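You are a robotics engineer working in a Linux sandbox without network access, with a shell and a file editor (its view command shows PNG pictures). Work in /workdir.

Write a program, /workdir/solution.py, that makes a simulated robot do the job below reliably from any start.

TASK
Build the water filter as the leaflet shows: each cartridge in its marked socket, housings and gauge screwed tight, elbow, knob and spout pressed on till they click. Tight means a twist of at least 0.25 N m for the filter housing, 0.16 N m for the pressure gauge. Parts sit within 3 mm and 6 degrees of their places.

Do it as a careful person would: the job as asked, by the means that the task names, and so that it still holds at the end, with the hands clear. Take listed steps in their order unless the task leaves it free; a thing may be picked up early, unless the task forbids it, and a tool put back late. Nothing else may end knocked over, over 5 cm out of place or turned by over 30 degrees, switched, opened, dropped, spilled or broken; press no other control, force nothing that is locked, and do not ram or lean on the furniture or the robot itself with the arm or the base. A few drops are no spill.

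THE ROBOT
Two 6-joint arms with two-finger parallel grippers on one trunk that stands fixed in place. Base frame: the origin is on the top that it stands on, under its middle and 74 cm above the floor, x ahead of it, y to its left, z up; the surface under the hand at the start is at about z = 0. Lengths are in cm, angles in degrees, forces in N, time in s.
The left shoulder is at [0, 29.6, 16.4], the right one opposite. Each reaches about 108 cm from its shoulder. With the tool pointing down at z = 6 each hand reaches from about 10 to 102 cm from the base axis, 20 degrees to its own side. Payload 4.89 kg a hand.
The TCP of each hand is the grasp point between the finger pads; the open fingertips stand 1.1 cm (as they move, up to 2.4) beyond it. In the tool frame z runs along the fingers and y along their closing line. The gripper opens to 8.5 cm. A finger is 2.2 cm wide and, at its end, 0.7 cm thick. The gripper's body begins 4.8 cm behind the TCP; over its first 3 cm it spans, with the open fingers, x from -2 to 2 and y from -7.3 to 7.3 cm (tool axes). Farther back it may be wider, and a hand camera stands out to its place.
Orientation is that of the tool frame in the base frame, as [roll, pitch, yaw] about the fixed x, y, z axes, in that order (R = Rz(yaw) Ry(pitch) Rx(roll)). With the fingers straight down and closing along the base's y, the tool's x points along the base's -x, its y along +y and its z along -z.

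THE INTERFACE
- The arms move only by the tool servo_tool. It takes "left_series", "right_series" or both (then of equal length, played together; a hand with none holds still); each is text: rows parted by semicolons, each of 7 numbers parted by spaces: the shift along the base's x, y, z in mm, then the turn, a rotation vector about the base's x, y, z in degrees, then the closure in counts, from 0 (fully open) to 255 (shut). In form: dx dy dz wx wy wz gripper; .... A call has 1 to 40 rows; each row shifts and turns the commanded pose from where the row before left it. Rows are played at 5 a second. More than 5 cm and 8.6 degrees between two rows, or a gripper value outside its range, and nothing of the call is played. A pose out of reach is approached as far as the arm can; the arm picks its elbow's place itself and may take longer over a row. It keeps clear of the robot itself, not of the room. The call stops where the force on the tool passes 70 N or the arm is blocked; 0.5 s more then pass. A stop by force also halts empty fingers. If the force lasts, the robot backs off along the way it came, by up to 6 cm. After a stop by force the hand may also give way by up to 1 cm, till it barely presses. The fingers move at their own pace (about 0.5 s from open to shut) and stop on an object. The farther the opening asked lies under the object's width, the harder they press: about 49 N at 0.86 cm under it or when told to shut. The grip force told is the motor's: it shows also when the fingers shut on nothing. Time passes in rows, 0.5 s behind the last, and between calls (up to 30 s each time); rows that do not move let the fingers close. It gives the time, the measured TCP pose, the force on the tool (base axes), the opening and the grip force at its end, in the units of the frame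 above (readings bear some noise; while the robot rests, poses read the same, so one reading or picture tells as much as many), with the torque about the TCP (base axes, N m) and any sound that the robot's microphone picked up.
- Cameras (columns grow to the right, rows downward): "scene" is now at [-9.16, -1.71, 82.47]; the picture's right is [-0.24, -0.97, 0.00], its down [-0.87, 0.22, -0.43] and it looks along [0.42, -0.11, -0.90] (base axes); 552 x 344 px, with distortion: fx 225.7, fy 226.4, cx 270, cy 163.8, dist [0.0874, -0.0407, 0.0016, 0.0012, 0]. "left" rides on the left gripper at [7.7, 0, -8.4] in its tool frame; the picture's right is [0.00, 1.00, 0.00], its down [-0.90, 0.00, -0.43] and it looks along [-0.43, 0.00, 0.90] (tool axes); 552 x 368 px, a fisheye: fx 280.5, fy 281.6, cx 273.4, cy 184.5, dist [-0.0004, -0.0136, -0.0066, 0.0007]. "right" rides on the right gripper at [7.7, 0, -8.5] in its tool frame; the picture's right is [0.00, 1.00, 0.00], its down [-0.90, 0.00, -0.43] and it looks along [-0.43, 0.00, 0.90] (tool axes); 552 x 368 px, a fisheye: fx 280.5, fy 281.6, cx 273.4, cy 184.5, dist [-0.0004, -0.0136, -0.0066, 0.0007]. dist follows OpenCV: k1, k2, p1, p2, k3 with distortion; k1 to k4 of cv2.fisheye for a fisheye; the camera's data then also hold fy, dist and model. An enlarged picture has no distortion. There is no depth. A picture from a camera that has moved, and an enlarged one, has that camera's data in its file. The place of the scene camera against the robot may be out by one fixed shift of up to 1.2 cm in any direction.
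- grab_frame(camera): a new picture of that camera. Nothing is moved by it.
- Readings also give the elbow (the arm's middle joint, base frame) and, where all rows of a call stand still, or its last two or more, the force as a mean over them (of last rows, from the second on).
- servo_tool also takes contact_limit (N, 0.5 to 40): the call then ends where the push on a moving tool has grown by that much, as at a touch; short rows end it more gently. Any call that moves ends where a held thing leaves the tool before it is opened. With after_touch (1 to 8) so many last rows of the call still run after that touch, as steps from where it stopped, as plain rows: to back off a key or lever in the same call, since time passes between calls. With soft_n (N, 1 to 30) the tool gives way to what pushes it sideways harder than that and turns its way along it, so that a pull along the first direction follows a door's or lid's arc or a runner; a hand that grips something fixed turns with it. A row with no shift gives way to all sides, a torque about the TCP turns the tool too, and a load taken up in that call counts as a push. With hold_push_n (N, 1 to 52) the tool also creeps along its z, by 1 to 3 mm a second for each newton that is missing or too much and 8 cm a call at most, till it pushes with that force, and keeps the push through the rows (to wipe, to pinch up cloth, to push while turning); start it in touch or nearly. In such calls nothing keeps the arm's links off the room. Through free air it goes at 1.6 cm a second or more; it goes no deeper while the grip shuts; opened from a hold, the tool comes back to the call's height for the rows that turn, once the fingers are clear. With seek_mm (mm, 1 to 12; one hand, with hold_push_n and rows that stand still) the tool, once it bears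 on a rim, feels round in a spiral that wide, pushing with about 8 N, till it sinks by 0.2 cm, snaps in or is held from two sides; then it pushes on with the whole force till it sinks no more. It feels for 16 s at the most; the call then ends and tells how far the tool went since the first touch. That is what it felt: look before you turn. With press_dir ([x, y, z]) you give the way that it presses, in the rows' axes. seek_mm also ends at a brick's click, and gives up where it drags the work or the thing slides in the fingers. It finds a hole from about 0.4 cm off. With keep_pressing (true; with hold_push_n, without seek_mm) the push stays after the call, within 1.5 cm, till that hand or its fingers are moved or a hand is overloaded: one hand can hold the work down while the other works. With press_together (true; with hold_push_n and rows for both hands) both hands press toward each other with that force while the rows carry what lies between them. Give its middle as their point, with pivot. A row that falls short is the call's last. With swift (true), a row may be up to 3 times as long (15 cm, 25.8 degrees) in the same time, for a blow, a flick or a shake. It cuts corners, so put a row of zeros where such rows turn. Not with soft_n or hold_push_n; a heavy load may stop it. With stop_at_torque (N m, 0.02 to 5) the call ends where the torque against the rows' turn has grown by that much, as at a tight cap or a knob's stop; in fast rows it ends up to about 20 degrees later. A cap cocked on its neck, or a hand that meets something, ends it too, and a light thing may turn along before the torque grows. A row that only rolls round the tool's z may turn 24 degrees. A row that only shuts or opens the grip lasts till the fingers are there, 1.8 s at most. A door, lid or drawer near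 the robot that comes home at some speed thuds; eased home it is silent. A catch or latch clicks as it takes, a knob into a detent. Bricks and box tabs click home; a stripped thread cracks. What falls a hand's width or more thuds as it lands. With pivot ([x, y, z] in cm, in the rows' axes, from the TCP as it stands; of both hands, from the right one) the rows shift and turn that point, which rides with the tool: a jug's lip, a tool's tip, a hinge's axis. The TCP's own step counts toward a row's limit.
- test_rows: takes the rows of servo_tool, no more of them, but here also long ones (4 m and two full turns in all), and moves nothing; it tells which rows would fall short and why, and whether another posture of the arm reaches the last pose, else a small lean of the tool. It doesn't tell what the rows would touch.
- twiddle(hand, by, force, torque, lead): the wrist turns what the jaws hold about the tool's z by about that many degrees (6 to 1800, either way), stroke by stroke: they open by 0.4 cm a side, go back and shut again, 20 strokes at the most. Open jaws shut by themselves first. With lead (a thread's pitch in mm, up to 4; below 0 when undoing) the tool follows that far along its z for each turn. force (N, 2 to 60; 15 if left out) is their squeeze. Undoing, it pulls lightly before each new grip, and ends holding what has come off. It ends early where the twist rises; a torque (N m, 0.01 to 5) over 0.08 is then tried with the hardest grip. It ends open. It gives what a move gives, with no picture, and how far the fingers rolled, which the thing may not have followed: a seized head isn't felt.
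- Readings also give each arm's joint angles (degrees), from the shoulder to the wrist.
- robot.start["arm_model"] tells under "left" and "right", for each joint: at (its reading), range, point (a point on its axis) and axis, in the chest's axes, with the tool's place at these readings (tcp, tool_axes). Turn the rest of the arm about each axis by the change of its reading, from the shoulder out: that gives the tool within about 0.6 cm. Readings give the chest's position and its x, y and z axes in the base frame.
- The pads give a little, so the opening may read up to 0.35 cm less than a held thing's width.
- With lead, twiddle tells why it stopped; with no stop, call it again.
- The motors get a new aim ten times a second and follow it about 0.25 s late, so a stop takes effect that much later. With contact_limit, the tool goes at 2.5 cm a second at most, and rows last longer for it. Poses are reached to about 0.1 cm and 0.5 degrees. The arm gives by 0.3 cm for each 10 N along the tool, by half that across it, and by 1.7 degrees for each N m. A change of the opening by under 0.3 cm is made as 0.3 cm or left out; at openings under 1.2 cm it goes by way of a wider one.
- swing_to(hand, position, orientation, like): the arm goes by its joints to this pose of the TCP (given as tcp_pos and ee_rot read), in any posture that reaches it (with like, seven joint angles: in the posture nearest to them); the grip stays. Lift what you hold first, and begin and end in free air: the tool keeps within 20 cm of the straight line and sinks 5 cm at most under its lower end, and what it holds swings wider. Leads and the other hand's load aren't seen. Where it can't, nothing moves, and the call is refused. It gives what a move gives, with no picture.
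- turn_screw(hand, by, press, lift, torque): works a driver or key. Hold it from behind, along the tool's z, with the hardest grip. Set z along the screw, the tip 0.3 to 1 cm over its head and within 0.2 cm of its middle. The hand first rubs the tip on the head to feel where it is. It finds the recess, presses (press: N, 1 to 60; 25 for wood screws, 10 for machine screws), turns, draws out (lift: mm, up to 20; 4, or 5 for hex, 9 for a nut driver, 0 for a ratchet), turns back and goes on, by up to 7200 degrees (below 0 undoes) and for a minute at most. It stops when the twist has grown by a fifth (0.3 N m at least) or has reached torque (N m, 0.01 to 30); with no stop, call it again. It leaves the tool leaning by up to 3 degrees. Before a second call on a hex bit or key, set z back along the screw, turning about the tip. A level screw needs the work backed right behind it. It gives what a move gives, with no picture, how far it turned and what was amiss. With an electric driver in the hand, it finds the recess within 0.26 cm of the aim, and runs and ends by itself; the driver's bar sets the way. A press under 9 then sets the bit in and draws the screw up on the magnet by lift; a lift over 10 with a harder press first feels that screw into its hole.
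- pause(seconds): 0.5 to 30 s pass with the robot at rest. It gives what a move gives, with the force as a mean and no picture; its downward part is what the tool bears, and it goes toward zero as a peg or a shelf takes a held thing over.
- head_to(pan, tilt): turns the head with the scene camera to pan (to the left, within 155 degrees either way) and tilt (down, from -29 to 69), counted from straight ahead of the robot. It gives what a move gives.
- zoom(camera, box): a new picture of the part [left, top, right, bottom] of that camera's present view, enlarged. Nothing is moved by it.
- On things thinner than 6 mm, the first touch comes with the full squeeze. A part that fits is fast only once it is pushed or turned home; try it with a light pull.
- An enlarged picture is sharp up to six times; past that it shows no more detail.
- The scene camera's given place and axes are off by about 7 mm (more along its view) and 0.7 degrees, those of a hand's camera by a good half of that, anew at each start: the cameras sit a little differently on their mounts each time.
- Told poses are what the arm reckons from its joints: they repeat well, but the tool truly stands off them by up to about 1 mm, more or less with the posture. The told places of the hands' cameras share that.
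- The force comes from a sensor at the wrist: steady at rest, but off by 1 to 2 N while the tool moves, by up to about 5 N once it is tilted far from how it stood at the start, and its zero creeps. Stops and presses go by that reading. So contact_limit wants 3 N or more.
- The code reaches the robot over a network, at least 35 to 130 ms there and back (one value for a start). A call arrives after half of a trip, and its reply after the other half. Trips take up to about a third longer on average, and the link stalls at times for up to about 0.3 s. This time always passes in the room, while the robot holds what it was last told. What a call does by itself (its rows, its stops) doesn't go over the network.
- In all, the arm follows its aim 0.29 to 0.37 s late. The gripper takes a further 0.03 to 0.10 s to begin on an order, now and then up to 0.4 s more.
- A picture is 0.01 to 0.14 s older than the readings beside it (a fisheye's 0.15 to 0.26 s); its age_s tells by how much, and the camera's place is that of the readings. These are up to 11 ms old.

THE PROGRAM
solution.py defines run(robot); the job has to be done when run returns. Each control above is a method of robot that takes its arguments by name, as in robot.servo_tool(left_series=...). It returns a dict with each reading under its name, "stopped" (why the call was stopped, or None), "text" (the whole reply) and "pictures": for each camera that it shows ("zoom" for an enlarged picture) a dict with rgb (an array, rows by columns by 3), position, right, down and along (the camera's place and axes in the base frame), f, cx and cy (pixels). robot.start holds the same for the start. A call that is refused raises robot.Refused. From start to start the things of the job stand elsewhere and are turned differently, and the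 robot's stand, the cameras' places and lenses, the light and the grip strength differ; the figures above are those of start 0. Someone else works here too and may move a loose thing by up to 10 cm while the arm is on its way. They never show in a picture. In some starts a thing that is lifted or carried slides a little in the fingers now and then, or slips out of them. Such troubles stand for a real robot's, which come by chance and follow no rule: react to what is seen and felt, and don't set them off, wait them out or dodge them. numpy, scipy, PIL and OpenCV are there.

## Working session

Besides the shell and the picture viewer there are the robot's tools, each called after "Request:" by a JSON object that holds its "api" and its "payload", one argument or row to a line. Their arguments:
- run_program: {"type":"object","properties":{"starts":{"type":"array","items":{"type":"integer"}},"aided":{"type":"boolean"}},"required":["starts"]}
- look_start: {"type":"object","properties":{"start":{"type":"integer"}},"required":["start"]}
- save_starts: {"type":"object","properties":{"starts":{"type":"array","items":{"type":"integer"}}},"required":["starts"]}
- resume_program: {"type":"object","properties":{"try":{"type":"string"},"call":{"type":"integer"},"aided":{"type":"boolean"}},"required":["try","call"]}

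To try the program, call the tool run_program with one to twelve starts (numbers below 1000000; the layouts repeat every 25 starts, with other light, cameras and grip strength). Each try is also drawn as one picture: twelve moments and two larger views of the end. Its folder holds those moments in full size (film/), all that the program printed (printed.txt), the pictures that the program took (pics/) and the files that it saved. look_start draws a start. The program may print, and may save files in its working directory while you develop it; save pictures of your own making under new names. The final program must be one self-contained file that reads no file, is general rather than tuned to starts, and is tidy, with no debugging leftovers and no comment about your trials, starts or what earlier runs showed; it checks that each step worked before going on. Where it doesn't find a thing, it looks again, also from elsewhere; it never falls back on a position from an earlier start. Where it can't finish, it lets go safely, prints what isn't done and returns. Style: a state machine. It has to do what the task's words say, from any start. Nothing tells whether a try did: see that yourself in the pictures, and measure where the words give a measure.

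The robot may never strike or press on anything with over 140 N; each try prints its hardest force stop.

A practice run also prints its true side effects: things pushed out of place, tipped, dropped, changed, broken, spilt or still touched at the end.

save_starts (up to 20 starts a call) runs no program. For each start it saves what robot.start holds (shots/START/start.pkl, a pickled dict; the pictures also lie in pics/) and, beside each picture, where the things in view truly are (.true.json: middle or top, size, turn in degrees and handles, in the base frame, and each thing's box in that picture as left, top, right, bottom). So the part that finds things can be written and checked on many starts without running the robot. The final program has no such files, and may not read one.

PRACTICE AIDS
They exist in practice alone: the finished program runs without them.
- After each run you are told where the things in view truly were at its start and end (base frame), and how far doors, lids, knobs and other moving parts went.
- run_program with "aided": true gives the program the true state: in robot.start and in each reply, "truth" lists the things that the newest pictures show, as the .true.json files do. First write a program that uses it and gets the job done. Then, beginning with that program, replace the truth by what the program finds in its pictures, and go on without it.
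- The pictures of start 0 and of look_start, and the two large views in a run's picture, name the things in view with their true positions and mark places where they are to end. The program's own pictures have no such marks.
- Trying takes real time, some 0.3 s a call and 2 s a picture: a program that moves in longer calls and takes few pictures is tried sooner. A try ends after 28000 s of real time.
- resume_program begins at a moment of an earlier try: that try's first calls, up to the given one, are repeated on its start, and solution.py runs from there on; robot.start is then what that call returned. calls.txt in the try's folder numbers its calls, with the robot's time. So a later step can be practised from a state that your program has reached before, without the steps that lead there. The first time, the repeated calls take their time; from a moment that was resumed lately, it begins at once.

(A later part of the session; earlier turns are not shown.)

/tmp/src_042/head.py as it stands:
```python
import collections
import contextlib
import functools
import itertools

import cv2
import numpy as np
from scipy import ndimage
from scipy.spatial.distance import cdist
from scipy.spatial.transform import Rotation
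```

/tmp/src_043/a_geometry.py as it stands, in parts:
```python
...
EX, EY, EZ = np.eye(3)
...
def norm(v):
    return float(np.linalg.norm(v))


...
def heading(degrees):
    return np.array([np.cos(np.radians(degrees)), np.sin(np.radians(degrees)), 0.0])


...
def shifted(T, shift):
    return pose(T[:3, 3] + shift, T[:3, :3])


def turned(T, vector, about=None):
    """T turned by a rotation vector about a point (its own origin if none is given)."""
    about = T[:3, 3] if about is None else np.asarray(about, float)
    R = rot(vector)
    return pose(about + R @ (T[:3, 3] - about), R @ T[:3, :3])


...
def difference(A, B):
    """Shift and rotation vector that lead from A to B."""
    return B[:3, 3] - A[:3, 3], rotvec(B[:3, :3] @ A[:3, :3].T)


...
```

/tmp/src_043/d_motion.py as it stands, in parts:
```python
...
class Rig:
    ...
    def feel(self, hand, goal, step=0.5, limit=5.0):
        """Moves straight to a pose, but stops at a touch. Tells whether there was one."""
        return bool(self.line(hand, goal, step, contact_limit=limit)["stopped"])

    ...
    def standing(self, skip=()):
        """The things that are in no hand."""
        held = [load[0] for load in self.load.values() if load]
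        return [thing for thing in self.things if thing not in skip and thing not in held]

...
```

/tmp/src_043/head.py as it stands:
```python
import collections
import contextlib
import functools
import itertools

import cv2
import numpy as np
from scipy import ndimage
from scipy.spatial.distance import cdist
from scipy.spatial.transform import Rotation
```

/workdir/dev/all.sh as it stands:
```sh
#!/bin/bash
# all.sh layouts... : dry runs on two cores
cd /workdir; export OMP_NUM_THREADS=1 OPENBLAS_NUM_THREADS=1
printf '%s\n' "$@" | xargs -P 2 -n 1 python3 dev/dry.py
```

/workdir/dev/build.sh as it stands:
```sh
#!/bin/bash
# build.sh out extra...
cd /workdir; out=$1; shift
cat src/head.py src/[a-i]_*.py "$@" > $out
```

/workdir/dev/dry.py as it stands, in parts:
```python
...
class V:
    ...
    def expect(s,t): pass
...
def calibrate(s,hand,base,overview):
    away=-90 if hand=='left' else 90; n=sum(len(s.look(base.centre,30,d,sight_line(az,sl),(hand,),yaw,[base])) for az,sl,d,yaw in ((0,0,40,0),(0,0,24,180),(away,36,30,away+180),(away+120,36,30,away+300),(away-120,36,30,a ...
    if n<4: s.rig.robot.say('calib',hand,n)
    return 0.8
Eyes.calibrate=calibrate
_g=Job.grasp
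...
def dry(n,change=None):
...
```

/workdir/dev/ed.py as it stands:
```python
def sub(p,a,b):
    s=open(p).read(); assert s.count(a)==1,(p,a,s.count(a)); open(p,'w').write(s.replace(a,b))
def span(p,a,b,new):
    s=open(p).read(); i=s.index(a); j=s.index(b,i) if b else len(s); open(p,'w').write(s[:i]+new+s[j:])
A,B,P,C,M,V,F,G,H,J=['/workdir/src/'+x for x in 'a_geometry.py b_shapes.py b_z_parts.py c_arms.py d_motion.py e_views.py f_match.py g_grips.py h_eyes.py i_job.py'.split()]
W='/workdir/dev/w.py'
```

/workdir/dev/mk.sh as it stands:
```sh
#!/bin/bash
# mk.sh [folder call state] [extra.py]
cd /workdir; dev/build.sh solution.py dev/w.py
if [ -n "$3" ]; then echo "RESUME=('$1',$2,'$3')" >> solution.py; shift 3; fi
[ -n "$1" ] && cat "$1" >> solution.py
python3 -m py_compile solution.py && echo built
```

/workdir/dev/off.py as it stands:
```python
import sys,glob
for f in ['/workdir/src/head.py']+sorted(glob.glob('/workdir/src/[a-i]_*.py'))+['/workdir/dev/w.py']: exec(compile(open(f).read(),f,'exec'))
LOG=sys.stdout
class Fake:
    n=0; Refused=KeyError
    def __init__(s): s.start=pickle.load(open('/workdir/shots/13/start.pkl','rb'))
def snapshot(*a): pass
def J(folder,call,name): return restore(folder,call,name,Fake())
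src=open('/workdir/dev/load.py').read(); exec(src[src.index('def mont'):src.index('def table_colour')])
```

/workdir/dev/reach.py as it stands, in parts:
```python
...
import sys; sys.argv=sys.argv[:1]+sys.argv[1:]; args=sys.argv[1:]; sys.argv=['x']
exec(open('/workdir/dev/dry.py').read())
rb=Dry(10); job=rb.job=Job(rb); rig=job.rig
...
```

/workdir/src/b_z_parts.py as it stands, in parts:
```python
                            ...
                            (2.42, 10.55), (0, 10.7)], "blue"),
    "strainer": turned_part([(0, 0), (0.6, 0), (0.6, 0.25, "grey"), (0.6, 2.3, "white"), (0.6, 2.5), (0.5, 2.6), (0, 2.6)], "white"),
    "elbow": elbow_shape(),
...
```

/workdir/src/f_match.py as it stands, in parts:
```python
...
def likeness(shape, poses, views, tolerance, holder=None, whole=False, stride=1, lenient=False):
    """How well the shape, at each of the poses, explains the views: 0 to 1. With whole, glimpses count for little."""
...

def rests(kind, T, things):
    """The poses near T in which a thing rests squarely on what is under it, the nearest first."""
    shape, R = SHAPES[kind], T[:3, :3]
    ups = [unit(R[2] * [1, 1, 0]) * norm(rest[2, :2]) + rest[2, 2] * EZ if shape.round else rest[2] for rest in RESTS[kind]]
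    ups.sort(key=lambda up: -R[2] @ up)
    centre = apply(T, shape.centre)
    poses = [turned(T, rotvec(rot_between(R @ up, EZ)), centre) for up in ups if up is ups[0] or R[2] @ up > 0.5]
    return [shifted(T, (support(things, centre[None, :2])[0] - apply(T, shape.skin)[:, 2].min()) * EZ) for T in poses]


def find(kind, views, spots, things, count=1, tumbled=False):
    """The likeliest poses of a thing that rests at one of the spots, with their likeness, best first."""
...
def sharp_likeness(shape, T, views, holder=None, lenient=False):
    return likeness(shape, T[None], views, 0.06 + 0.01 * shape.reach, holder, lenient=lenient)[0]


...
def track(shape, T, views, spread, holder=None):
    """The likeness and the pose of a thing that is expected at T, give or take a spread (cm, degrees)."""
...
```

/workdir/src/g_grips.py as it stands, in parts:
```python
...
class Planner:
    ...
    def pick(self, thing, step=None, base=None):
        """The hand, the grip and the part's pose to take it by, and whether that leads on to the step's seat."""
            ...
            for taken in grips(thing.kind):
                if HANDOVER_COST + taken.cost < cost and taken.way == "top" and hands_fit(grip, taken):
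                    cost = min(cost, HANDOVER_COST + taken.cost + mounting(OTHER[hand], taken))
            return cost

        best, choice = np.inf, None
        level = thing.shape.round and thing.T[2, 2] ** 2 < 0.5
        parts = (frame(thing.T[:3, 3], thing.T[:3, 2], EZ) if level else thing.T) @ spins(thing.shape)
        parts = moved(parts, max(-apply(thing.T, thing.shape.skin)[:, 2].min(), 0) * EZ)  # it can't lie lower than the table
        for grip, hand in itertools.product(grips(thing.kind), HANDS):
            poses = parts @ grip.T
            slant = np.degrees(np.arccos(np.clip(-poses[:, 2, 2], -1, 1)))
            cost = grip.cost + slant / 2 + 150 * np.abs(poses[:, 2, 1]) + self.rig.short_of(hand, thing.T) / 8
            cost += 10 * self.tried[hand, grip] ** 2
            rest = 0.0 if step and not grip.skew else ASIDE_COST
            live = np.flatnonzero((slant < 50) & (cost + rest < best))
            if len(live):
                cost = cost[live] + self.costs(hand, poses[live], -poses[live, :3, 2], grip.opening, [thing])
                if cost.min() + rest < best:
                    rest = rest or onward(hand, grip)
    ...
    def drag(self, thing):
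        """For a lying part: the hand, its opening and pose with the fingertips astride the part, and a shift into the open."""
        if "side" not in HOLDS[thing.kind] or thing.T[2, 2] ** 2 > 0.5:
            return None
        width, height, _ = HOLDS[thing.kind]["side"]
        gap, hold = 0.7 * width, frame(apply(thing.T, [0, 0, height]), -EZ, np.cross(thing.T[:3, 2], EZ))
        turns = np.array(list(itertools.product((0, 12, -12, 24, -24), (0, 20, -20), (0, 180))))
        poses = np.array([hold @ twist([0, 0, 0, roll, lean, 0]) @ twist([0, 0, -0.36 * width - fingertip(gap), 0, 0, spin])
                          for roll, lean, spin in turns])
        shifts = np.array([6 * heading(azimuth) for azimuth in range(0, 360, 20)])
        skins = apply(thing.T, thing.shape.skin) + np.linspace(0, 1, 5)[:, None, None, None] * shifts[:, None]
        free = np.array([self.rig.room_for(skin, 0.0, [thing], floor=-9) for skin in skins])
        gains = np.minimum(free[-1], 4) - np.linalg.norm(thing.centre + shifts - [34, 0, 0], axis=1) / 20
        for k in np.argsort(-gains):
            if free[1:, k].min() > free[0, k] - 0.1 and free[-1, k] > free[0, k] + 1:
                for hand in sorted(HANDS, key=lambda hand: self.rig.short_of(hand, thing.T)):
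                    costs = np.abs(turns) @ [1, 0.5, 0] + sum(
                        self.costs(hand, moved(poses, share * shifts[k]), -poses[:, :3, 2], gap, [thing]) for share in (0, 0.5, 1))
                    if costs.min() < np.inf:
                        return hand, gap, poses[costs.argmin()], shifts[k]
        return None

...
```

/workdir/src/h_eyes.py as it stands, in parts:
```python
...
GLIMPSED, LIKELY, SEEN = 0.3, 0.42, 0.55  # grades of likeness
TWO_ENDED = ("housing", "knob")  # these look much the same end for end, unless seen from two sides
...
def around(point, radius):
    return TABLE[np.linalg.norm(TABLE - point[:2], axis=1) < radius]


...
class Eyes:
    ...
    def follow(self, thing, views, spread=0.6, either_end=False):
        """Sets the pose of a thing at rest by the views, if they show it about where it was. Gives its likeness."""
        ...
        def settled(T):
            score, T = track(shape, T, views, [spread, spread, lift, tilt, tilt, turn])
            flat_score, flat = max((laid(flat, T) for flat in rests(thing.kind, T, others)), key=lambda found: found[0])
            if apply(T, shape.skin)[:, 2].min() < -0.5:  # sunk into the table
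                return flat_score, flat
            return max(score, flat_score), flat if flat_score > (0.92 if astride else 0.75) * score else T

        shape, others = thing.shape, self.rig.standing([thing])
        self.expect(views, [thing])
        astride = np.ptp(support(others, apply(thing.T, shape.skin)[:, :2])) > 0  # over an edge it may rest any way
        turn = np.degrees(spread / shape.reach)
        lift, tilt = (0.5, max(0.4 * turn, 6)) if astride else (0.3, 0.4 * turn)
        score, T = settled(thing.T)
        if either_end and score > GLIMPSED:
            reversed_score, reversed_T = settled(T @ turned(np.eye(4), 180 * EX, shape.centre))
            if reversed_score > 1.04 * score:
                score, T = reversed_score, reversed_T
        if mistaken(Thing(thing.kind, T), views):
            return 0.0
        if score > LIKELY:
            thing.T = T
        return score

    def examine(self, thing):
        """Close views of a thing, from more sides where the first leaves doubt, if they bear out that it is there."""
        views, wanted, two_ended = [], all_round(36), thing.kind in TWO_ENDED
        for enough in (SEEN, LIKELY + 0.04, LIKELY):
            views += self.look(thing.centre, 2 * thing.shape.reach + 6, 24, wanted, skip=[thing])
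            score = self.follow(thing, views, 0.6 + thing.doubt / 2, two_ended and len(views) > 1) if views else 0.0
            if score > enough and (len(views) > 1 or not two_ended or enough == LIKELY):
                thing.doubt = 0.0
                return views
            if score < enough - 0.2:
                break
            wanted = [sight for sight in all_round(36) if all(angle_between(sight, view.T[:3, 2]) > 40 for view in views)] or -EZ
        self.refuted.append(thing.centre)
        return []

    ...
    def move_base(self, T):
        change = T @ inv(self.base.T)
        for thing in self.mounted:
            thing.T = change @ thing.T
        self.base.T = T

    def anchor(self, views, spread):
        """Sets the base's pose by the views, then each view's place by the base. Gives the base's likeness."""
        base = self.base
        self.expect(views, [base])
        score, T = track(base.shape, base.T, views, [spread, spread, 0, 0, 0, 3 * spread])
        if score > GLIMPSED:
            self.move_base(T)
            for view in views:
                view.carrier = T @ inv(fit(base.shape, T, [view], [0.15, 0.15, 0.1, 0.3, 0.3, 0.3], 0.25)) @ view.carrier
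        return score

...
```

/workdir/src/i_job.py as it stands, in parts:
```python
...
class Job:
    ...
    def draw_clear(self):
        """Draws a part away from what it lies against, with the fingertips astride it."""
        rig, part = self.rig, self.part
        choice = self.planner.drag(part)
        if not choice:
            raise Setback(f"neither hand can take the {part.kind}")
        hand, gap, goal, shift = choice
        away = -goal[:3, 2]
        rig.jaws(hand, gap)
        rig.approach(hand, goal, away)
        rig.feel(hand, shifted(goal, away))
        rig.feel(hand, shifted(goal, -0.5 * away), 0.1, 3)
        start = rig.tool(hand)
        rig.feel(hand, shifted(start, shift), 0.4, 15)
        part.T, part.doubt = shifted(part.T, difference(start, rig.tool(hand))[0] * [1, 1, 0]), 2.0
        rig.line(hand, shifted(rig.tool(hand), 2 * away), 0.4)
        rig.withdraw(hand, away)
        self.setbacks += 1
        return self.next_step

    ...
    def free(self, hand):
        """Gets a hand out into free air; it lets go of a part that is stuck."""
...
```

View /tmp/m.png

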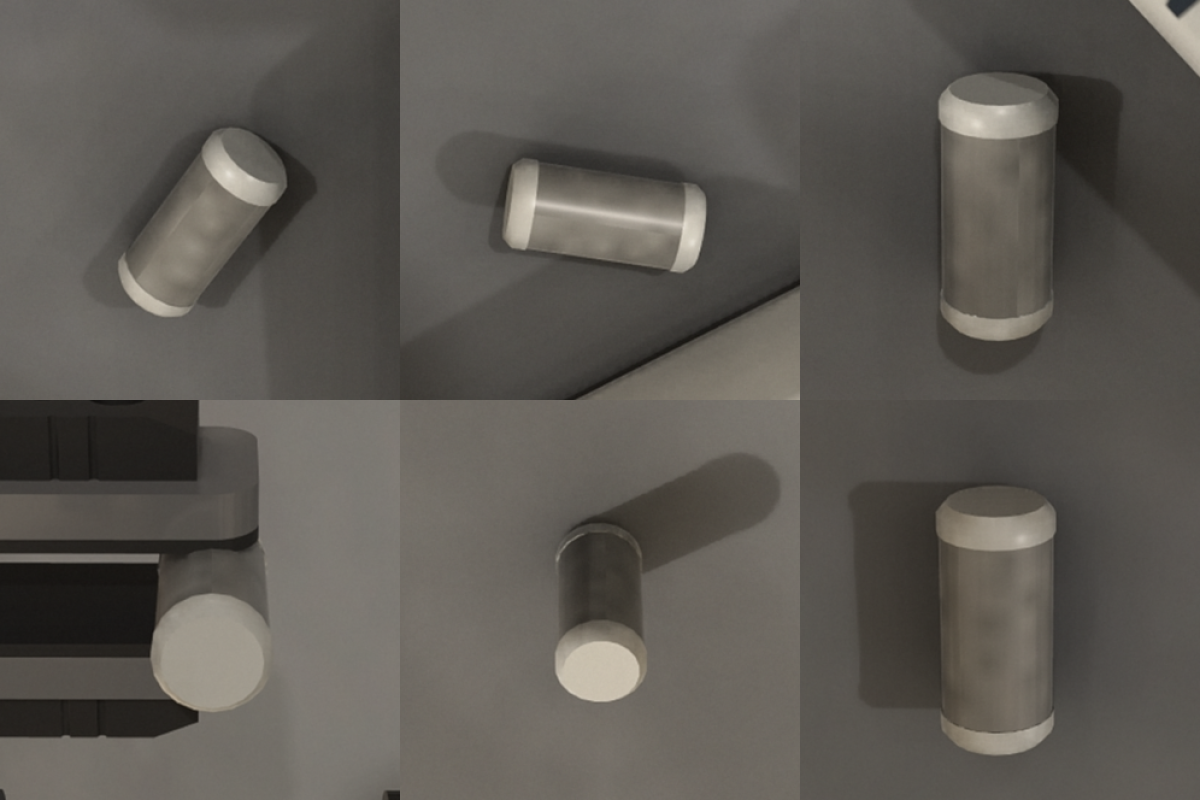

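```bash
cd /workdir; export OMP_NUM_THREADS=1 OPENBLAS_NUM_THREADS=1; cat > /tmp/e.py <<'E'
exec(open('/workdir/dev/ed.py').read())
sub(P,'''[(0, 0), (0.6, 0), (0.6, 0.25, "grey"), (0.6, 2.3, "white"), (0.6, 2.5), (0.5, 2.6), (0, 2.6)], "white"),''',
'''[(0, 0), (0.5, 0), (0.6, 0.1), (0.6, 0.3, "grey"), (0.6, 2.3, "white"), (0.6, 2.5), (0.5, 2.6),
                             (0, 2.6)], "white"),''')
sub(G,'''  # it can't lie lower than the table
''','''  # it can't lie lower than the table
        if thing.kind == "strainer":  # its ends are alike
            parts = np.vstack([parts, end_for_end(thing.shape, parts)])
''')
sub(F,'''def rests(kind, T, things):''','''def end_for_end(shape, T):
    return T @ turned(np.eye(4), 180 * EX, shape.centre)


def rests(kind, T, things):''')
sub(H,'settled(T @ turned(np.eye(4), 180 * EX, shape.centre))','settled(end_for_end(shape, T))')
sub(G,'''        gains = np.minimum(free[-1], 4) - np.linalg.norm(thing.centre + shifts - [34, 0, 0], axis=1) / 20
''','''        gains = np.minimum(free[-1], 4) - np.linalg.norm(thing.centre + shifts - [34, 0, 0], axis=1) / 20
        gains -= (shifts @ thing.T[:3, 2]) ** 2 / 12  # lengthwise the fingertips may slide off
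''')
sub(J,'''        rig.feel(hand, shifted(goal, -0.5 * away), 0.1, 3)
''','''        rig.feel(hand, shifted(goal, -0.5 * away), 0.1, 5)
''')
sub(H,'''two_ended and len(views) > 1) if views else 0.0
''','''two_ended and len(views) > 1) if views else 0.0
            if views and score < SEEN:
                score = max(score, self.find_close_by(thing, views))
''')
sub(H,'''    def examine(self, thing):''','''    def find_close_by(self, thing, views):
        """Sets the pose of a thing afresh, if the views show it clearly near its place and lying any way. Gives its likeness."""
        former = thing.T
        for _, T in find(thing.kind, views, around(thing.centre, 3), self.rig.standing([thing]), 1, True)[:2]:
            thing.T = T
            score = self.follow(thing, views, 0.6, thing.kind in TWO_ENDED and len(views) > 1)
            if score > SEEN:
                return score
        thing.T = former
        return 0.0

    def examine(self, thing):''')
sub('/workdir/dev/dry.py','''    return 0.8
Eyes.calibrate=calibrate''','''    return n>=3
Eyes.fit_mount=calibrate''')
E
python3 /tmp/e.py && dev/mk.sh; cat > /tmp/a.py <<'E'
exec(open('/workdir/dev/off.py').read())
for c,n in ((780,'pick'),(799,'pick'),(835,'pick'),(905,'pick')):
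    job=J('043_start152',c,n); p=job.part; print(p.centre,p.T[2,2]); s=job.eyes.follow(p,job.side_views,0.6)
    if s<SEEN: print(job.eyes.find_close_by(p,job.side_views))
    print('   ',p.T[2,2]); job.planner.pick(p,job.step,job.eyes.base)
    r=job.planner.drag(p); print('drag',r and (r[3]@p.T[:3,2]))
import re
LOG=open('/dev/null','w'); rng=np.random.default_rng(0); good=[];bad=[]
for run in ('043_start164','043_start163','043_start155','042_start117'):
    for f in sorted(glob.glob('/workdir/runs/%s/state_*_insert.pkl'%run)):
        job=J(run,int(re.findall(r'state_(\d+)',f)[0]),'insert'); base=job.eyes.base; T0=base.T
        big=[v for v in job.recent if v.camera.name==job.hand][-2:-1]
        if not big: continue
        for k in range(3):
            job.eyes.move_base(shifted(T0,heading(rng.uniform(0,360))*rng.uniform(2,10)) if k else T0)
            job.eyes.expect(big,[base]); s,T=track(base.shape,base.T,big,[.9,.9,0,0,0,2.7]); l=sharp_likeness(base.shape,T,big,lenient=True)
            (good if norm(difference(T,T0)[0])<0.5 else bad).append((s,l))
good,bad=np.array(good),np.array(bad)
print('good',np.sort(good[:,0])[:12],np.sort(good[:,1])[:12]); print('bad',np.sort(bad[:,0])[-10:],np.sort(bad[:,1])[-10:],len(good),len(bad))
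E
python3 /tmp/a.py | cut -c1-200
```

```text
built
[16.95 -8.84  0.45] 0.8741832416026472
    follow #0 strainer 0.27 views 1 at [16.95 -8.84  0.45] moved [0. 0. 0.] [0. 0. 0.] 
    find strainer ['0.74 [16.9 -8.9  0.7]', '0.72 [17.  -8.9  0.6]', '0.72 [16.9 -8.9  0.7]'] 0s
    follow #0 strainer 0.74 views 1 at [17.05 -8.94  0.52] moved [ 0.11  0.   -0.14] [-0.  -0.  -0.1] 
0.7436713977470337
    -0.0022133472475252035
    pick #0 right side lean 0 on True
drag -5.879140536643909
[16.79 -8.85  0.5 ] 0.0003625498301090195
    follow #0 strainer 0.64 views 1 at [16.77 -8.85  0.51] moved [-0.02  0.    0.01] [-0.  -0.   0.1] 
    0.0008047345534871795
    pick #0 right side lean 0 on True
drag 5.630915879734472
[17.   -9.02  0.48] -3.835903466689781e-05
    follow #0 strainer 0.69 views 1 at [16.98 -9.02  0.5 ] moved [-0.02  0.    0.01] [-0. -0.  0.] 
    0.00034162951491029385
    pick #0 right side lean 0 on True
drag 0.8907140893619027
[ 26.34 -34.99  -1.45] -0.03985052646638986
    follow #0 strainer 0.72 views 1 at [ 27.52 -34.27   0.58] moved [1.18 0.72 1.97] [-1.6  1.8  0.5] 
    0.001696691843028835
    pick #0 left side lean 0 on True
drag -0.7542088361197433
good [0.36 0.37 0.38 0.39 0.42 0.42 0.44 0.45 0.45 0.46 0.47 0.48] [0.44 0.46 0.47 0.51 0.51 0.52 0.53 0.54 0.56 0.56 0.57 0.58]
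bad [0.42 0.43 0.43 0.44 0.45 0.45 0.46 0.49 0.56 0.6 ] [0.48 0.5  0.5  0.5  0.53 0.55 0.56 0.58 0.59 0.66] 56 76
```

```bash
cd /workdir; export OMP_NUM_THREADS=1 OPENBLAS_NUM_THREADS=1; cat > /tmp/e.py <<'E'
exec(open('/workdir/dev/ed.py').read())
sub(H,'''        score, T = track(base.shape, base.T, views, [spread, spread, 0, 0, 0, 3 * spread])
        if score > GLIMPSED:
''','''        T = track(base.shape, base.T, views, [spread, spread, 0, 0, 0, 3 * spread])[1]
        score = sharp_likeness(base.shape, T, views, lenient=True)
        if score > GLIMPSED:
''')
E
python3 /tmp/e.py; timeout 570 dev/all.sh 2 14 18 1 16 7 2>&1 | cut -c1-160; dev/mk.sh 043_start164 195 recover /tmp/one.py; cat /tmp/one.py
```

```text
2 OK t1410 cpu52 lack [] gas Rt12 ASIDE gas Lt32 ASIDE  
14 OK t1411 cpu118 lack ['board'] gas Lt0 nowatch min Lt0 nowatch hou Rs0 Lt0 nowatch kno Lt0 nowatch spo Rs0 Lt0 nowatch  
18 OK t1345 cpu98 lack ['board'] min Lt0 nowatch kno Lt0 nowatch spo Rs0 Lt0 nowatch  
1 OK t1385 cpu77 lack [] gas Lt0 ASIDE gas Rt51 gas Lt51 hou Ls0 Rt0 nowatch elb Ls0 Rt22 nowatch  
16 OK t1438 cpu63 lack [] gas Lt12 ASIDE str Rt0 nowatch elb Ls0 Rt22 nowatch  
7 OK t1364 cpu53 lack ['board'] gas Lt0 ASIDE min Rt0 nowatch  
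built
def before(job):
    job.steps[:]=job.steps[:1]; Job.finish=lambda s:None
```

Request:
{"api": "resume_program", "payload": {
  "try": "043_start164",
  "call": 195
}}

```text
start 164: the program ran to its end; ended at 621 s after 36 calls; force stops 0; side effects: none; picture: runs/044_start164/film.png
truly, at the start (base frame, cm): filter base middle [29.9, -17.3, 2.7], turned -90.0 degrees; rubber gasket middle [13.3, 20.6, 1.8], turned -81.0 degrees; sediment cartridge middle [25.4, 17.7, 5.0], turned 106.0 degrees; rubber gasket middle [14.6, 12.2, 1.8], turned -81.0 degrees; carbon cartridge middle [38.4, 15.6, 5.0], turned -47.0 degrees; rubber gasket middle [15.9, 3.9, 1.8], turned -81.0 degrees; mineral cartridge middle [25.7, 2.4, 5.0], turned 127.0 degrees; mesh strainer middle [28.1, -39.7, 1.3], turned -83.0 degrees; filter housing middle [36.0, -52.1, 2.9], turned -1.0 degrees; filter housing middle [43.3, -30.5, 2.9], turned -82.0 degrees; filter housing middle [27.8, -67.4, 2.9], turned 9.0 degrees; inlet elbow middle [15.8, -26.9, 0.9], turned 72.0 degrees; pressure gauge middle [2.6, -63.4, 1.5], turned -167.0 degrees; tap knob middle [-3.8, -27.6, 1.4], turned 149.0 degrees; swan-neck spout middle [46.1, -43.0, 0.7], turned 105.0 degrees; water filter leaflet middle [60.0, -8.7, 13.3], turned -86.0 degrees
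truly, at the end (base frame, cm): filter base middle [29.9, -17.3, 2.7], turned -90.0 degrees; rubber gasket middle [32.7, -25.7, 3.3], turned 107.0 degrees; sediment cartridge middle [25.4, 17.7, 5.0], turned 106.0 degrees; rubber gasket middle [32.7, -17.3, 3.3], turned 105.0 degrees; carbon cartridge middle [38.4, 15.6, 5.0], turned -47.0 degrees; rubber gasket middle [32.8, -9.0, 3.3], turned -67.0 degrees; mineral cartridge middle [25.7, 2.4, 5.0], turned 127.0 degrees; mesh strainer middle [28.1, -39.7, 1.3], turned -83.0 degrees; filter housing middle [36.0, -52.1, 2.9], turned -1.0 degrees; filter housing middle [43.3, -30.5, 2.9], turned -82.0 degrees; filter housing middle [27.8, -67.4, 2.9], turned 9.0 degrees; inlet elbow middle [15.8, -26.9, 0.9], turned 72.0 degrees; pressure gauge middle [2.6, -63.4, 1.5], turned -167.0 degrees; tap knob middle [-3.8, -27.6, 1.4], turned 149.0 degrees; swan-neck spout middle [46.1, -43.0, 0.7], turned 105.0 degrees; fittings board middle [20.0, -47.0, 1.2], turned -90.0 degrees
end #231 t621 cpu55 left 0 mem 239
```

```bash
cd /workdir; dev/mk.sh; cp -r src /tmp/src_045
```

```text
built
```

Request:
{"api": "run_program", "payload": {
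  "starts": [152,168,189,150,158,162,165,166,169,170]
}}

```text
start 152: the program ran to its end; ended at 2245 s after 1184 calls; force stops 0; side effects: none; picture: runs/045_start152/film.png
truly, at the start (base frame, cm): filter base middle [26.1, 1.3, 2.7], turned 5.0 degrees; rubber gasket middle [23.8, 31.3, 1.8], turned -65.0 degrees; sediment cartridge middle [17.6, 47.0, 5.0], turned 127.0 degrees; rubber gasket middle [27.4, 23.6, 1.8], turned -65.0 degrees; carbon cartridge middle [-0.5, 31.9, 5.0], turned -18.0 degrees; rubber gasket middle [31.0, 15.8, 1.8], turned -65.0 degrees; mineral cartridge middle [46.4, 32.6, 5.0], turned -152.0 degrees; mesh strainer middle [27.3, -44.0, 1.3], turned 137.0 degrees; filter housing middle [38.5, -49.8, 2.9], turned 8.0 degrees; filter housing middle [32.3, -23.1, 2.9], turned 164.0 degrees; filter housing middle [47.0, -31.0, 2.9], turned -88.0 degrees; inlet elbow middle [45.1, -1.8, 0.9], turned -140.0 degrees; pressure gauge middle [14.1, -27.7, 1.5], turned -118.0 degrees; tap knob middle [9.6, -11.7, 1.4], turned -63.0 degrees; swan-neck spout middle [2.1, -27.9, 0.7], turned 12.0 degrees; water filter leaflet middle [63.3, -0.8, 13.3], turned -84.0 degrees
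truly, at the end (base frame, cm): filter base middle [26.1, 1.4, 2.7], turned 5.0 degrees; rubber gasket middle [34.3, 5.0, 3.2], turned 94.0 degrees; sediment cartridge middle [17.6, 3.5, 8.0], turned 146.0 degrees; rubber gasket middle [25.9, 4.2, 3.2], turned 16.0 degrees; carbon cartridge middle [25.9, 4.2, 8.0], turned 168.0 degrees; rubber gasket middle [17.5, 3.5, 3.2], turned -59.0 degrees; mineral cartridge middle [34.3, 4.9, 8.0], turned -94.0 degrees; filter housing middle [34.3, 4.9, 8.8], turned 99.0 degrees; filter housing middle [25.9, 4.2, 8.8], turned -149.0 degrees; filter housing middle [17.5, 3.5, 8.8], turned 30.0 degrees; inlet elbow middle [14.9, -4.0, 5.9], turned 7.0 degrees; pressure gauge middle [22.3, -3.3, 5.1], turned -16.0 degrees; tap knob middle [30.7, -2.6, 5.2], turned -7.0 degrees; swan-neck spout middle [39.3, -1.9, 8.8], turned 4.0 degrees; straw pad middle [31.5, -112.9, 7.5], turned 0.0 degrees
  in carry #440
setback: the housing slipped out of the left hand
  in pass_over #476
setback: the housing slipped out of the left hand
  in pass_over #702
setback: the housing slipped out of the right hand
end #1184 t2245 cpu221 left 0 mem 382

start 168: the program ran to its end; ended at 2054 s after 1069 calls; force stops 0; side effects: none; picture: runs/045_start168/film.png
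truly, at the start (base frame, cm): filter base middle [28.6, -11.6, 2.7], turned -91.0 degrees; rubber gasket middle [12.6, 29.1, 1.8], turned -89.0 degrees; sediment cartridge middle [21.5, 23.4, 5.0], turned 60.0 degrees; rubber gasket middle [12.8, 20.6, 1.8], turned -89.0 degrees; carbon cartridge middle [22.3, 15.2, 5.0], turned -28.0 degrees; rubber gasket middle [13.1, 12.1, 1.8], turned -89.0 degrees; mineral cartridge middle [35.2, 12.2, 5.0], turned -52.0 degrees; mesh strainer middle [22.1, -49.2, 2.3], turned 125.0 degrees; filter housing middle [42.8, -26.2, 2.9], turned 108.0 degrees; filter housing middle [30.3, -30.5, 2.9], turned 31.0 degrees; filter housing middle [43.4, -53.1, 2.9], turned -98.0 degrees; inlet elbow middle [16.7, -16.8, 0.9], turned -152.0 degrees; pressure gauge middle [44.8, -36.5, 1.5], turned 38.0 degrees; tap knob middle [1.8, -24.1, 1.4], turned 157.0 degrees; swan-neck spout middle [29.9, -43.0, 0.7], turned -108.0 degrees; water filter leaflet middle [63.0, -8.5, 13.3], turned -83.0 degrees
truly, at the end (base frame, cm): filter base middle [28.5, -11.6, 2.7], turned -91.0 degrees; rubber gasket middle [31.1, -20.1, 3.2], turned 102.0 degrees; sediment cartridge middle [31.4, -3.2, 8.0], turned -90.0 degrees; carbon cartridge middle [31.4, -11.6, 8.0], turned -125.0 degrees; mineral cartridge middle [31.3, -20.1, 8.0], turned -106.0 degrees; filter housing middle [31.3, -11.6, 8.8], turned 39.0 degrees; filter housing middle [31.4, -3.2, 8.8], turned 161.0 degrees; filter housing middle [31.2, -20.0, 8.8], turned -4.0 degrees; inlet elbow middle [24.3, 0.1, 5.9], turned -92.0 degrees; pressure gauge middle [24.2, -7.3, 5.1], turned 116.0 degrees; tap knob middle [24.0, -15.7, 5.2], turned 91.0 degrees; swan-neck spout middle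 [23.9, -24.4, 8.8], turned -91.0 degrees; leaf sieve middle [27.5, 100.5, 2.0], turned -90.0 degrees
end #1069 t2054 cpu217 left 0 mem 330

start 189: the program ran to its end; ended at 2447 s after 1134 calls; force stops 0; side effects: none; picture: runs/045_start189/film.png
truly, at the start (base frame, cm): filter base middle [29.9, -17.3, 2.7], turned -90.0 degrees; rubber gasket middle [13.3, 20.6, 1.8], turned -81.0 degrees; sediment cartridge middle [25.4, 17.7, 5.0], turned 106.0 degrees; rubber gasket middle [14.6, 12.2, 1.8], turned -81.0 degrees; carbon cartridge middle [38.4, 15.6, 5.0], turned -47.0 degrees; rubber gasket middle [15.9, 3.8, 1.8], turned -81.0 degrees; mineral cartridge middle [25.7, 2.3, 5.0], turned 127.0 degrees; mesh strainer middle [28.1, -39.7, 1.3], turned -83.0 degrees; filter housing middle [36.0, -52.1, 2.9], turned -1.0 degrees; filter housing middle [43.3, -30.5, 2.9], turned -82.0 degrees; filter housing middle [27.8, -67.4, 2.9], turned 9.0 degrees; inlet elbow middle [15.8, -26.9, 0.9], turned 72.0 degrees; pressure gauge middle [2.6, -63.4, 1.5], turned -168.0 degrees; tap knob middle [-3.8, -27.6, 1.4], turned 149.0 degrees; swan-neck spout middle [46.1, -43.0, 0.7], turned 105.0 degrees; water filter leaflet middle [60.0, -8.7, 13.3], turned -86.0 degrees
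truly, at the end (base frame, cm): filter base middle [29.8, -17.2, 2.7], turned -90.0 degrees; rubber gasket middle [32.6, -25.6, 3.2], turned 60.0 degrees; sediment cartridge middle [32.6, -8.9, 8.0], turned 80.0 degrees; rubber gasket middle [32.7, -17.2, 3.2], turned 103.0 degrees; carbon cartridge middle [32.7, -17.3, 8.0], turned 174.0 degrees; rubber gasket middle [32.6, -8.8, 3.2], turned -74.0 degrees; mineral cartridge middle [32.7, -25.7, 8.0], turned -11.0 degrees; mesh strainer middle [25.4, -6.5, 4.3], turned 161.0 degrees; filter housing middle [32.6, -8.8, 8.8], turned -139.0 degrees; filter housing middle [32.6, -17.2, 8.8], turned 81.0 degrees; filter housing middle [32.6, -25.6, 8.8], turned 27.0 degrees; inlet elbow middle [25.4, -5.7, 5.9], turned -89.0 degrees; pressure gauge middle [25.4, -13.1, 5.1], turned -136.0 degrees; tap knob middle [25.4, -21.5, 5.2], turned 25.0 degrees; swan-neck spout middle [25.4, -30.1, 8.8], turned -90.0 degrees; leaf sieve middle [27.5, 95.5, 2.0], turned -90.0 degrees
  in pass_over #386
setback: the housing slipped out of the right hand
  in pick #798
setback: the gauge isn't where it was
  in carry #1069
setback: the spout slipped out of the left hand
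end #1134 t2447 cpu286 left 0 mem 360

start 150: the program ran to its end; ended at 2065 s after 1004 calls; force stops 0; side effects: none; picture: runs/045_start150/film.png
truly, at the start (base frame, cm): filter base middle [41.3, -20.4, 2.7], turned 81.0 degrees; rubber gasket middle [28.7, 26.6, 1.8], turned -91.0 degrees; sediment cartridge middle [26.2, -17.9, 5.0], turned -105.0 degrees; rubber gasket middle [28.5, 18.1, 1.8], turned -91.0 degrees; carbon cartridge middle [47.5, 1.4, 5.0], turned 156.0 degrees; rubber gasket middle [28.4, 9.6, 1.8], turned -91.0 degrees; mineral cartridge middle [13.1, 11.3, 5.0], turned -91.0 degrees; mesh strainer middle [30.1, -8.5, 1.3], turned -175.0 degrees; filter housing middle [41.2, -69.4, 2.9], turned -111.0 degrees; filter housing middle [36.5, -46.1, 2.9], turned 141.0 degrees; filter housing middle [37.4, -58.4, 5.4], turned -84.0 degrees; inlet elbow middle [24.9, -30.1, 0.9], turned -172.0 degrees; pressure gauge middle [45.5, -39.4, 1.5], turned 65.0 degrees; tap knob middle [50.9, -57.6, 1.4], turned 79.0 degrees; swan-neck spout middle [50.4, -48.7, 0.7], turned -18.0 degrees; water filter leaflet middle [67.7, -19.6, 13.3], turned -89.0 degrees
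truly, at the end (base frame, cm): filter base middle [41.1, -20.3, 2.7], turned 80.0 degrees; rubber gasket middle [39.7, -11.5, 3.2], turned 121.0 degrees; sediment cartridge middle [37.0, -28.1, 8.0], turned 129.0 degrees; rubber gasket middle [38.4, -19.8, 3.2], turned 51.0 degrees; carbon cartridge middle [38.3, -19.9, 8.0], turned -133.0 degrees; rubber gasket middle [37.0, -28.1, 3.2], turned -167.0 degrees; mineral cartridge middle [39.8, -11.6, 8.0], turned 63.0 degrees; mesh strainer middle [43.6, -31.6, 4.3], turned 131.0 degrees; filter housing middle [39.7, -11.5, 8.8], turned -169.0 degrees; filter housing middle [36.9, -28.1, 8.8], turned 137.0 degrees; filter housing middle [38.3, -19.8, 8.8], turned -117.0 degrees; inlet elbow middle [43.5, -32.5, 5.9], turned 81.0 degrees; pressure gauge middle [44.7, -25.2, 5.1], turned 98.0 degrees; tap knob middle [46.1, -16.9, 5.2], turned -40.0 degrees; swan-neck spout middle [47.6, -8.4, 8.8], turned 80.0 degrees
  in pick #546
setback: the housing isn't where it was
end #1004 t2065 cpu176 left 0 mem 336

start 158: the program ran to its end; ended at 2034 s after 1032 calls; force stops 0; side effects: none; picture: runs/045_start158/film.png
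truly, at the start (base frame, cm): filter base middle [32.3, -3.8, 2.7], turned -88.0 degrees; rubber gasket middle [22.0, 32.5, 1.8], turned -115.0 degrees; sediment cartridge middle [17.0, -3.1, 5.0], turned 142.0 degrees; rubber gasket middle [18.4, 24.8, 1.8], turned -115.0 degrees; carbon cartridge middle [43.1, 32.8, 5.0], turned 22.0 degrees; rubber gasket middle [14.9, 17.1, 1.8], turned -115.0 degrees; mineral cartridge middle [37.7, 18.2, 5.0], turned -78.0 degrees; mesh strainer middle [42.9, -17.6, 1.3], turned 88.0 degrees; filter housing middle [42.6, -27.8, 2.9], turned 124.0 degrees; filter housing middle [59.0, -32.7, 2.9], turned 128.0 degrees; filter housing middle [48.4, -48.8, 2.9], turned -5.0 degrees; inlet elbow middle [45.3, -11.4, 0.9], turned 62.0 degrees; pressure gauge middle [15.7, -13.9, 1.5], turned -124.0 degrees; tap knob middle [38.8, -41.0, 1.4], turned 68.0 degrees; swan-neck spout middle [24.3, -59.9, 0.7], turned 170.0 degrees; water filter leaflet middle [64.6, 1.1, 13.3], turned -90.0 degrees
truly, at the end (base frame, cm): filter base middle [32.2, -3.8, 2.7], turned -88.0 degrees; rubber gasket middle [35.4, -12.0, 3.2], turned 2.0 degrees; sediment cartridge middle [34.7, 4.8, 8.0], turned 34.0 degrees; rubber gasket middle [34.9, -3.6, 3.2], turned -6.0 degrees; carbon cartridge middle [35.0, -3.7, 8.0], turned 12.0 degrees; rubber gasket middle [34.7, 4.8, 3.2], turned -177.0 degrees; mineral cartridge middle [35.4, -12.1, 8.0], turned -163.0 degrees; mesh strainer middle [27.4, 6.8, 4.3], turned -110.0 degrees; filter housing middle [34.7, 4.7, 8.8], turned 59.0 degrees; filter housing middle [35.0, -3.7, 8.8], turned -1.0 degrees; filter housing middle [35.3, -12.1, 8.8], turned -2.0 degrees; inlet elbow middle [27.3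, 7.6, 5.9], turned -87.0 degrees; pressure gauge middle [27.6, 0.2, 5.1], turned -136.0 degrees; tap knob middle [28.0, -8.2, 5.2], turned 12.0 degrees; swan-neck spout middle [28.3, -16.8, 8.8], turned -88.0 degrees
end #1032 t2034 cpu175 left 0 mem 386

start 162: the program ran to its end; ended at 2229 s after 1129 calls; force stops 0; side effects: none; picture: runs/045_start162/film.png
truly, at the start (base frame, cm): filter base middle [35.4, -3.4, 2.7], turned -178.0 degrees; rubber gasket middle [24.4, 26.3, 1.8], turned -87.0 degrees; sediment cartridge middle [54.2, 35.8, 5.0], turned -45.0 degrees; rubber gasket middle [24.8, 17.9, 1.8], turned -87.0 degrees; carbon cartridge middle [44.9, 18.1, 5.0], turned 177.0 degrees; rubber gasket middle [25.3, 9.4, 1.8], turned -87.0 degrees; mineral cartridge middle [36.6, 22.6, 5.0], turned 33.0 degrees; mesh strainer middle [43.3, -27.1, 1.3], turned 131.0 degrees; filter housing middle [8.5, -12.9, 2.9], turned -30.0 degrees; filter housing middle [46.7, -40.1, 2.9], turned -48.0 degrees; filter housing middle [33.2, -27.2, 2.9], turned 96.0 degrees; inlet elbow middle [28.6, -51.8, 0.9], turned -72.0 degrees; pressure gauge middle [18.1, -37.8, 2.5], turned -10.0 degrees; tap knob middle [48.9, -17.5, 1.4], turned 148.0 degrees; swan-neck spout middle [14.7, -19.3, 0.7], turned -35.0 degrees; water filter leaflet middle [66.3, -15.3, 13.3], turned -90.0 degrees
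truly, at the end (base frame, cm): filter base middle [35.4, -3.4, 2.7], turned -178.0 degrees; rubber gasket middle [27.1, -6.5, 3.2], turned -107.0 degrees; sediment cartridge middle [43.9, -5.9, 8.0], turned -176.0 degrees; rubber gasket middle [35.5, -6.1, 3.2], turned -74.0 degrees; carbon cartridge middle [35.6, -6.1, 8.0], turned -48.0 degrees; rubber gasket middle [43.9, -5.9, 3.2], turned -66.0 degrees; mineral cartridge middle [27.2, -6.5, 8.0], turned -113.0 degrees; mesh strainer middle [46.1, 1.4, 4.3], turned 131.0 degrees; filter housing middle [35.5, -6.2, 8.8], turned 132.0 degrees; filter housing middle [27.1, -6.5, 8.8], turned 72.0 degrees; filter housing middle [43.9, -5.9, 8.8], turned 42.0 degrees; inlet elbow middle [46.8, 1.3, 5.9], turned 170.0 degrees; pressure gauge middle [39.4, 1.2, 5.1], turned 97.0 degrees; tap knob middle [31.0, 0.9, 5.2], turned 148.0 degrees; swan-neck spout middle [22.4, 0.6, 8.8], turned -178.0 degrees
  in press #1051
setback: the spout doesn't go home
  in press #1069
setback: the spout doesn't go home
  in press #1084
setback: the spout doesn't go home
end #1129 t2229 cpu204 left 0 mem 335

start 165: the program ran to its end; ended at 2205 s after 1081 calls; force stops 0; side effects: none; picture: runs/045_start165/film.png
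truly, at the start (base frame, cm): filter base middle [40.1, -5.5, 2.7], turned -96.0 degrees; rubber gasket middle [29.8, 31.9, 1.8], turned -64.0 degrees; sediment cartridge middle [19.3, -4.7, 5.0], turned 81.0 degrees; rubber gasket middle [33.5, 24.2, 1.8], turned -64.0 degrees; carbon cartridge middle [45.3, 29.2, 5.0], turned -1.0 degrees; rubber gasket middle [37.2, 16.6, 1.8], turned -64.0 degrees; mineral cartridge middle [19.5, 16.6, 5.0], turned -8.0 degrees; mesh strainer middle [30.2, -42.5, 1.3], turned 12.0 degrees; filter housing middle [46.5, -25.5, 2.9], turned 2.0 degrees; filter housing middle [49.1, -41.8, 2.9], turned 81.0 degrees; filter housing middle [34.5, -56.1, 2.9], turned -104.0 degrees; inlet elbow middle [38.3, -25.8, 0.9], turned -141.0 degrees; pressure gauge middle [34.9, -41.0, 1.5], turned -2.0 degrees; tap knob middle [23.9, -58.0, 1.4], turned -129.0 degrees; swan-neck spout middle [23.4, -18.5, 1.3], turned 12.0 degrees; water filter leaflet middle [65.4, 0.8, 13.3], turned -90.0 degrees
truly, at the end (base frame, cm): filter base middle [40.0, -5.5, 2.7], turned -96.0 degrees; rubber gasket middle [41.8, -14.1, 3.2], turned 99.0 degrees; sediment cartridge middle [43.7, 2.6, 8.0], turned 11.0 degrees; rubber gasket middle [42.7, -5.8, 3.2], turned -160.0 degrees; carbon cartridge middle [42.8, -5.8, 8.0], turned -85.0 degrees; rubber gasket middle [43.7, 2.6, 3.2], turned 113.0 degrees; mineral cartridge middle [41.8, -14.2, 8.0], turned -96.0 degrees; mesh strainer middle [36.8, 5.7, 4.3], turned 23.0 degrees; filter housing middle [43.7, 2.6, 8.8], turned -57.0 degrees; filter housing middle [42.7, -5.8, 8.8], turned -12.0 degrees; filter housing middle [41.8, -14.1, 8.8], turned 33.0 degrees; inlet elbow middle [36.8, 6.6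, 5.9], turned -92.0 degrees; pressure gauge middle [36.0, -0.8, 5.1], turned 149.0 degrees; tap knob middle [35.1, -9.2, 5.2], turned 91.0 degrees; swan-neck spout middle [34.2, -17.7, 8.8], turned -96.0 degrees
  in carry #149
setback: the gasket slipped out of the right hand
  in pick #396
setback: the housing isn't where it was
end #1081 t2205 cpu182 left 0 mem 333

start 166: the program ran to its end; ended at 2125 s after 1073 calls; force stops 0; side effects: none; picture: runs/045_start166/film.png
truly, at the start (base frame, cm): filter base middle [34.8, 9.3, 2.7], turned -91.0 degrees; sediment cartridge middle [7.2, 14.9, 5.0], turned -21.0 degrees; rubber gasket middle [21.2, 27.1, 1.8], turned -96.0 degrees; rubber gasket middle [20.4, 18.6, 1.8], turned -96.0 degrees; mineral cartridge middle [30.8, 28.1, 5.0], turned -141.0 degrees; mesh strainer middle [44.4, -23.2, 1.3], turned 174.0 degrees; filter housing middle [41.6, -13.8, 2.9], turned -108.0 degrees; filter housing middle [55.2, -31.1, 2.9], turned -12.0 degrees; filter housing middle [34.0, -37.7, 2.9], turned -11.0 degrees; inlet elbow middle [20.6, 4.7, 0.9], turned -144.0 degrees; pressure gauge middle [29.2, -12.3, 1.5], turned 40.0 degrees; tap knob middle [5.7, -19.3, 1.4], turned -172.0 degrees; swan-neck spout middle [20.2, -53.9, 0.7], turned -53.0 degrees; water filter leaflet middle [63.0, -0.7, 13.3], turned -101.0 degrees
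truly, at the end (base frame, cm): filter base middle [34.7, 9.3, 2.7], turned -90.0 degrees; rubber gasket middle [37.4, 0.9, 3.2], turned 53.0 degrees; sediment cartridge middle [37.5, 17.6, 8.0], turned 60.0 degrees; rubber gasket middle [37.5, 9.2, 3.2], turned -121.0 degrees; carbon cartridge middle [37.5, 9.3, 8.0], turned 139.0 degrees; rubber gasket middle [37.6, 17.6, 3.2], turned 150.0 degrees; mineral cartridge middle [37.5, 0.9, 8.0], turned 175.0 degrees; filter housing middle [37.6, 17.6, 8.8], turned 177.0 degrees; filter housing middle [37.5, 9.2, 8.8], turned 176.0 degrees; filter housing middle [37.4, 0.8, 8.8], turned -5.0 degrees; inlet elbow middle [30.4, 20.9, 5.9], turned -91.0 degrees; pressure gauge middle [30.3, 13.5, 5.1], turned 136.0 degrees; tap knob middle [30.3, 5.1, 5.2], turned -56.0 degrees; swan-neck spout middle [30.2, -3.5, 8.8], turned -90.0 degrees; straw pad middle [31.5, -112.9, 7.5], turned 0.0 degrees
end #1073 t2124 cpu196 left 0 mem 350

start 169: the program ran to its end; ended at 2088 s after 1046 calls; force stops 0; side effects: none; picture: runs/045_start169/film.png
truly, at the start (base frame, cm): filter base middle [34.0, 2.6, 2.7], turned -93.0 degrees; rubber gasket middle [16.0, 29.2, 1.8], turned -105.0 degrees; sediment cartridge middle [21.3, -6.6, 5.0], turned -48.0 degrees; rubber gasket middle [13.8, 21.0, 1.8], turned -105.0 degrees; carbon cartridge middle [50.8, 40.3, 5.0], turned -116.0 degrees; rubber gasket middle [11.6, 12.8, 1.8], turned -105.0 degrees; mineral cartridge middle [35.8, 36.2, 5.0], turned 25.0 degrees; mesh strainer middle [18.3, -20.9, 1.3], turned 46.0 degrees; filter housing middle [48.7, 11.8, 2.9], turned 67.0 degrees; filter housing middle [34.0, -20.7, 2.9], turned 83.0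 degrees; filter housing middle [45.6, -27.5, 2.9], turned 95.0 degrees; inlet elbow middle [50.5, -9.6, 0.9], turned -117.0 degrees; pressure gauge middle [12.8, -27.0, 1.5], turned 142.0 degrees; tap knob middle [46.0, -17.3, 1.4], turned -79.0 degrees; swan-neck spout middle [35.9, -33.6, 0.7], turned -173.0 degrees; water filter leaflet middle [66.8, 9.9, 13.3], turned -87.0 degrees
truly, at the end (base frame, cm): filter base middle [33.9, 2.5, 2.7], turned -93.0 degrees; rubber gasket middle [36.4, -5.9, 3.2], turned 54.0 degrees; sediment cartridge middle [37.0, 10.8, 8.0], turned -121.0 degrees; rubber gasket middle [36.7, 2.3, 3.2], turned 136.0 degrees; carbon cartridge middle [36.7, 2.3, 8.0], turned -171.0 degrees; rubber gasket middle [37.0, 10.7, 3.2], turned -49.0 degrees; mineral cartridge middle [36.3, -6.0, 8.0], turned -48.0 degrees; mesh strainer middle [30.0, 13.5, 4.3], turned 110.0 degrees; filter housing middle [36.7, 2.4, 8.8], turned -72.0 degrees; filter housing middle [37.1, 10.8, 8.8], turned 68.0 degrees; filter housing middle [36.3, -6.0, 8.8], turned 37.0 degrees; inlet elbow middle [30.0, 14.3, 5.9], turned -93.0 degrees; pressure gauge middle [29.7, 6.9, 5.1], turned -118.0 degrees; tap knob middle [29.3, -1.5, 5.2], turned 7.0 degrees; swan-neck spout middle [28.9, -10.1, 8.8], turned -92.0 degrees; straw pad middle [36.5, -107.9, 7.5], turned 0.0 degrees
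  in pick #382
setback: the housing isn't where it was
end #1046 t2088 cpu181 left 0 mem 341

start 170: the program ran to its end; ended at 2120 s after 1065 calls; force stops 0; side effects: none; picture: runs/045_start170/film.png
truly, at the start (base frame, cm): filter base middle [29.5, -6.9, 2.7], turned 5.0 degrees; rubber gasket middle [25.5, 32.9, 1.8], turned -70.0 degrees; sediment cartridge middle [43.0, 8.0, 5.0], turned 179.0 degrees; rubber gasket middle [28.4, 24.9, 1.8], turned -70.0 degrees; carbon cartridge middle [39.8, 24.8, 5.0], turned -118.0 degrees; rubber gasket middle [31.4, 17.0, 1.8], turned -70.0 degrees; mineral cartridge middle [12.5, 21.3, 5.0], turned -159.0 degrees; mesh strainer middle [48.2, -4.6, 1.3], turned 106.0 degrees; filter housing middle [11.8, -27.2, 2.9], turned -77.0 degrees; filter housing middle [25.0, -61.3, 2.9], turned -80.0 degrees; filter housing middle [55.9, -41.0, 2.9], turned -147.0 degrees; inlet elbow middle [50.3, -16.2, 0.9], turned 173.0 degrees; pressure gauge middle [41.3, -26.3, 1.5], turned -41.0 degrees; tap knob middle [42.3, -51.6, 1.4], turned 76.0 degrees; swan-neck spout middle [33.8, -36.8, 0.7], turned 150.0 degrees; water filter leaflet middle [68.1, -3.3, 13.3], turned -81.0 degrees
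truly, at the end (base frame, cm): filter base middle [29.4, -6.9, 2.7], turned 6.0 degrees; rubber gasket middle [37.5, -3.2, 3.2], turned 110.0 degrees; sediment cartridge middle [20.8, -4.9, 8.0], turned 12.0 degrees; rubber gasket middle [29.2, -4.1, 3.2], turned 115.0 degrees; carbon cartridge middle [29.2, -4.2, 8.0], turned -177.0 degrees; rubber gasket middle [20.8, -5.0, 3.2], turned -69.0 degrees; mineral cartridge middle [37.5, -3.3, 8.0], turned -130.0 degrees; mesh strainer middle [19.1, -12.4, 4.3], turned 175.0 degrees; filter housing middle [20.8, -5.0, 8.8], turned 164.0 degrees; filter housing middle [37.5, -3.3, 8.8], turned 135.0 degrees; filter housing middle [29.1, -4.1, 8.8], turned 90.0 degrees; inlet elbow middle [18.3, -12.5, 5.9], turned 6.0 degrees; pressure gauge middle [25.7, -11.7, 5.1], turned -164.0 degrees; tap knob middle [34.0, -10.9, 5.2], turned -8.0 degrees; swan-neck spout middle [42.6, -10.0, 8.8], turned 5.0 degrees; leaf sieve middle [32.5, 105.5, 2.0], turned -90.0 degrees
  in aim #791
setback: the elbow won't stay over its seat
end #1065 t2120 cpu215 left 0 mem 347
```

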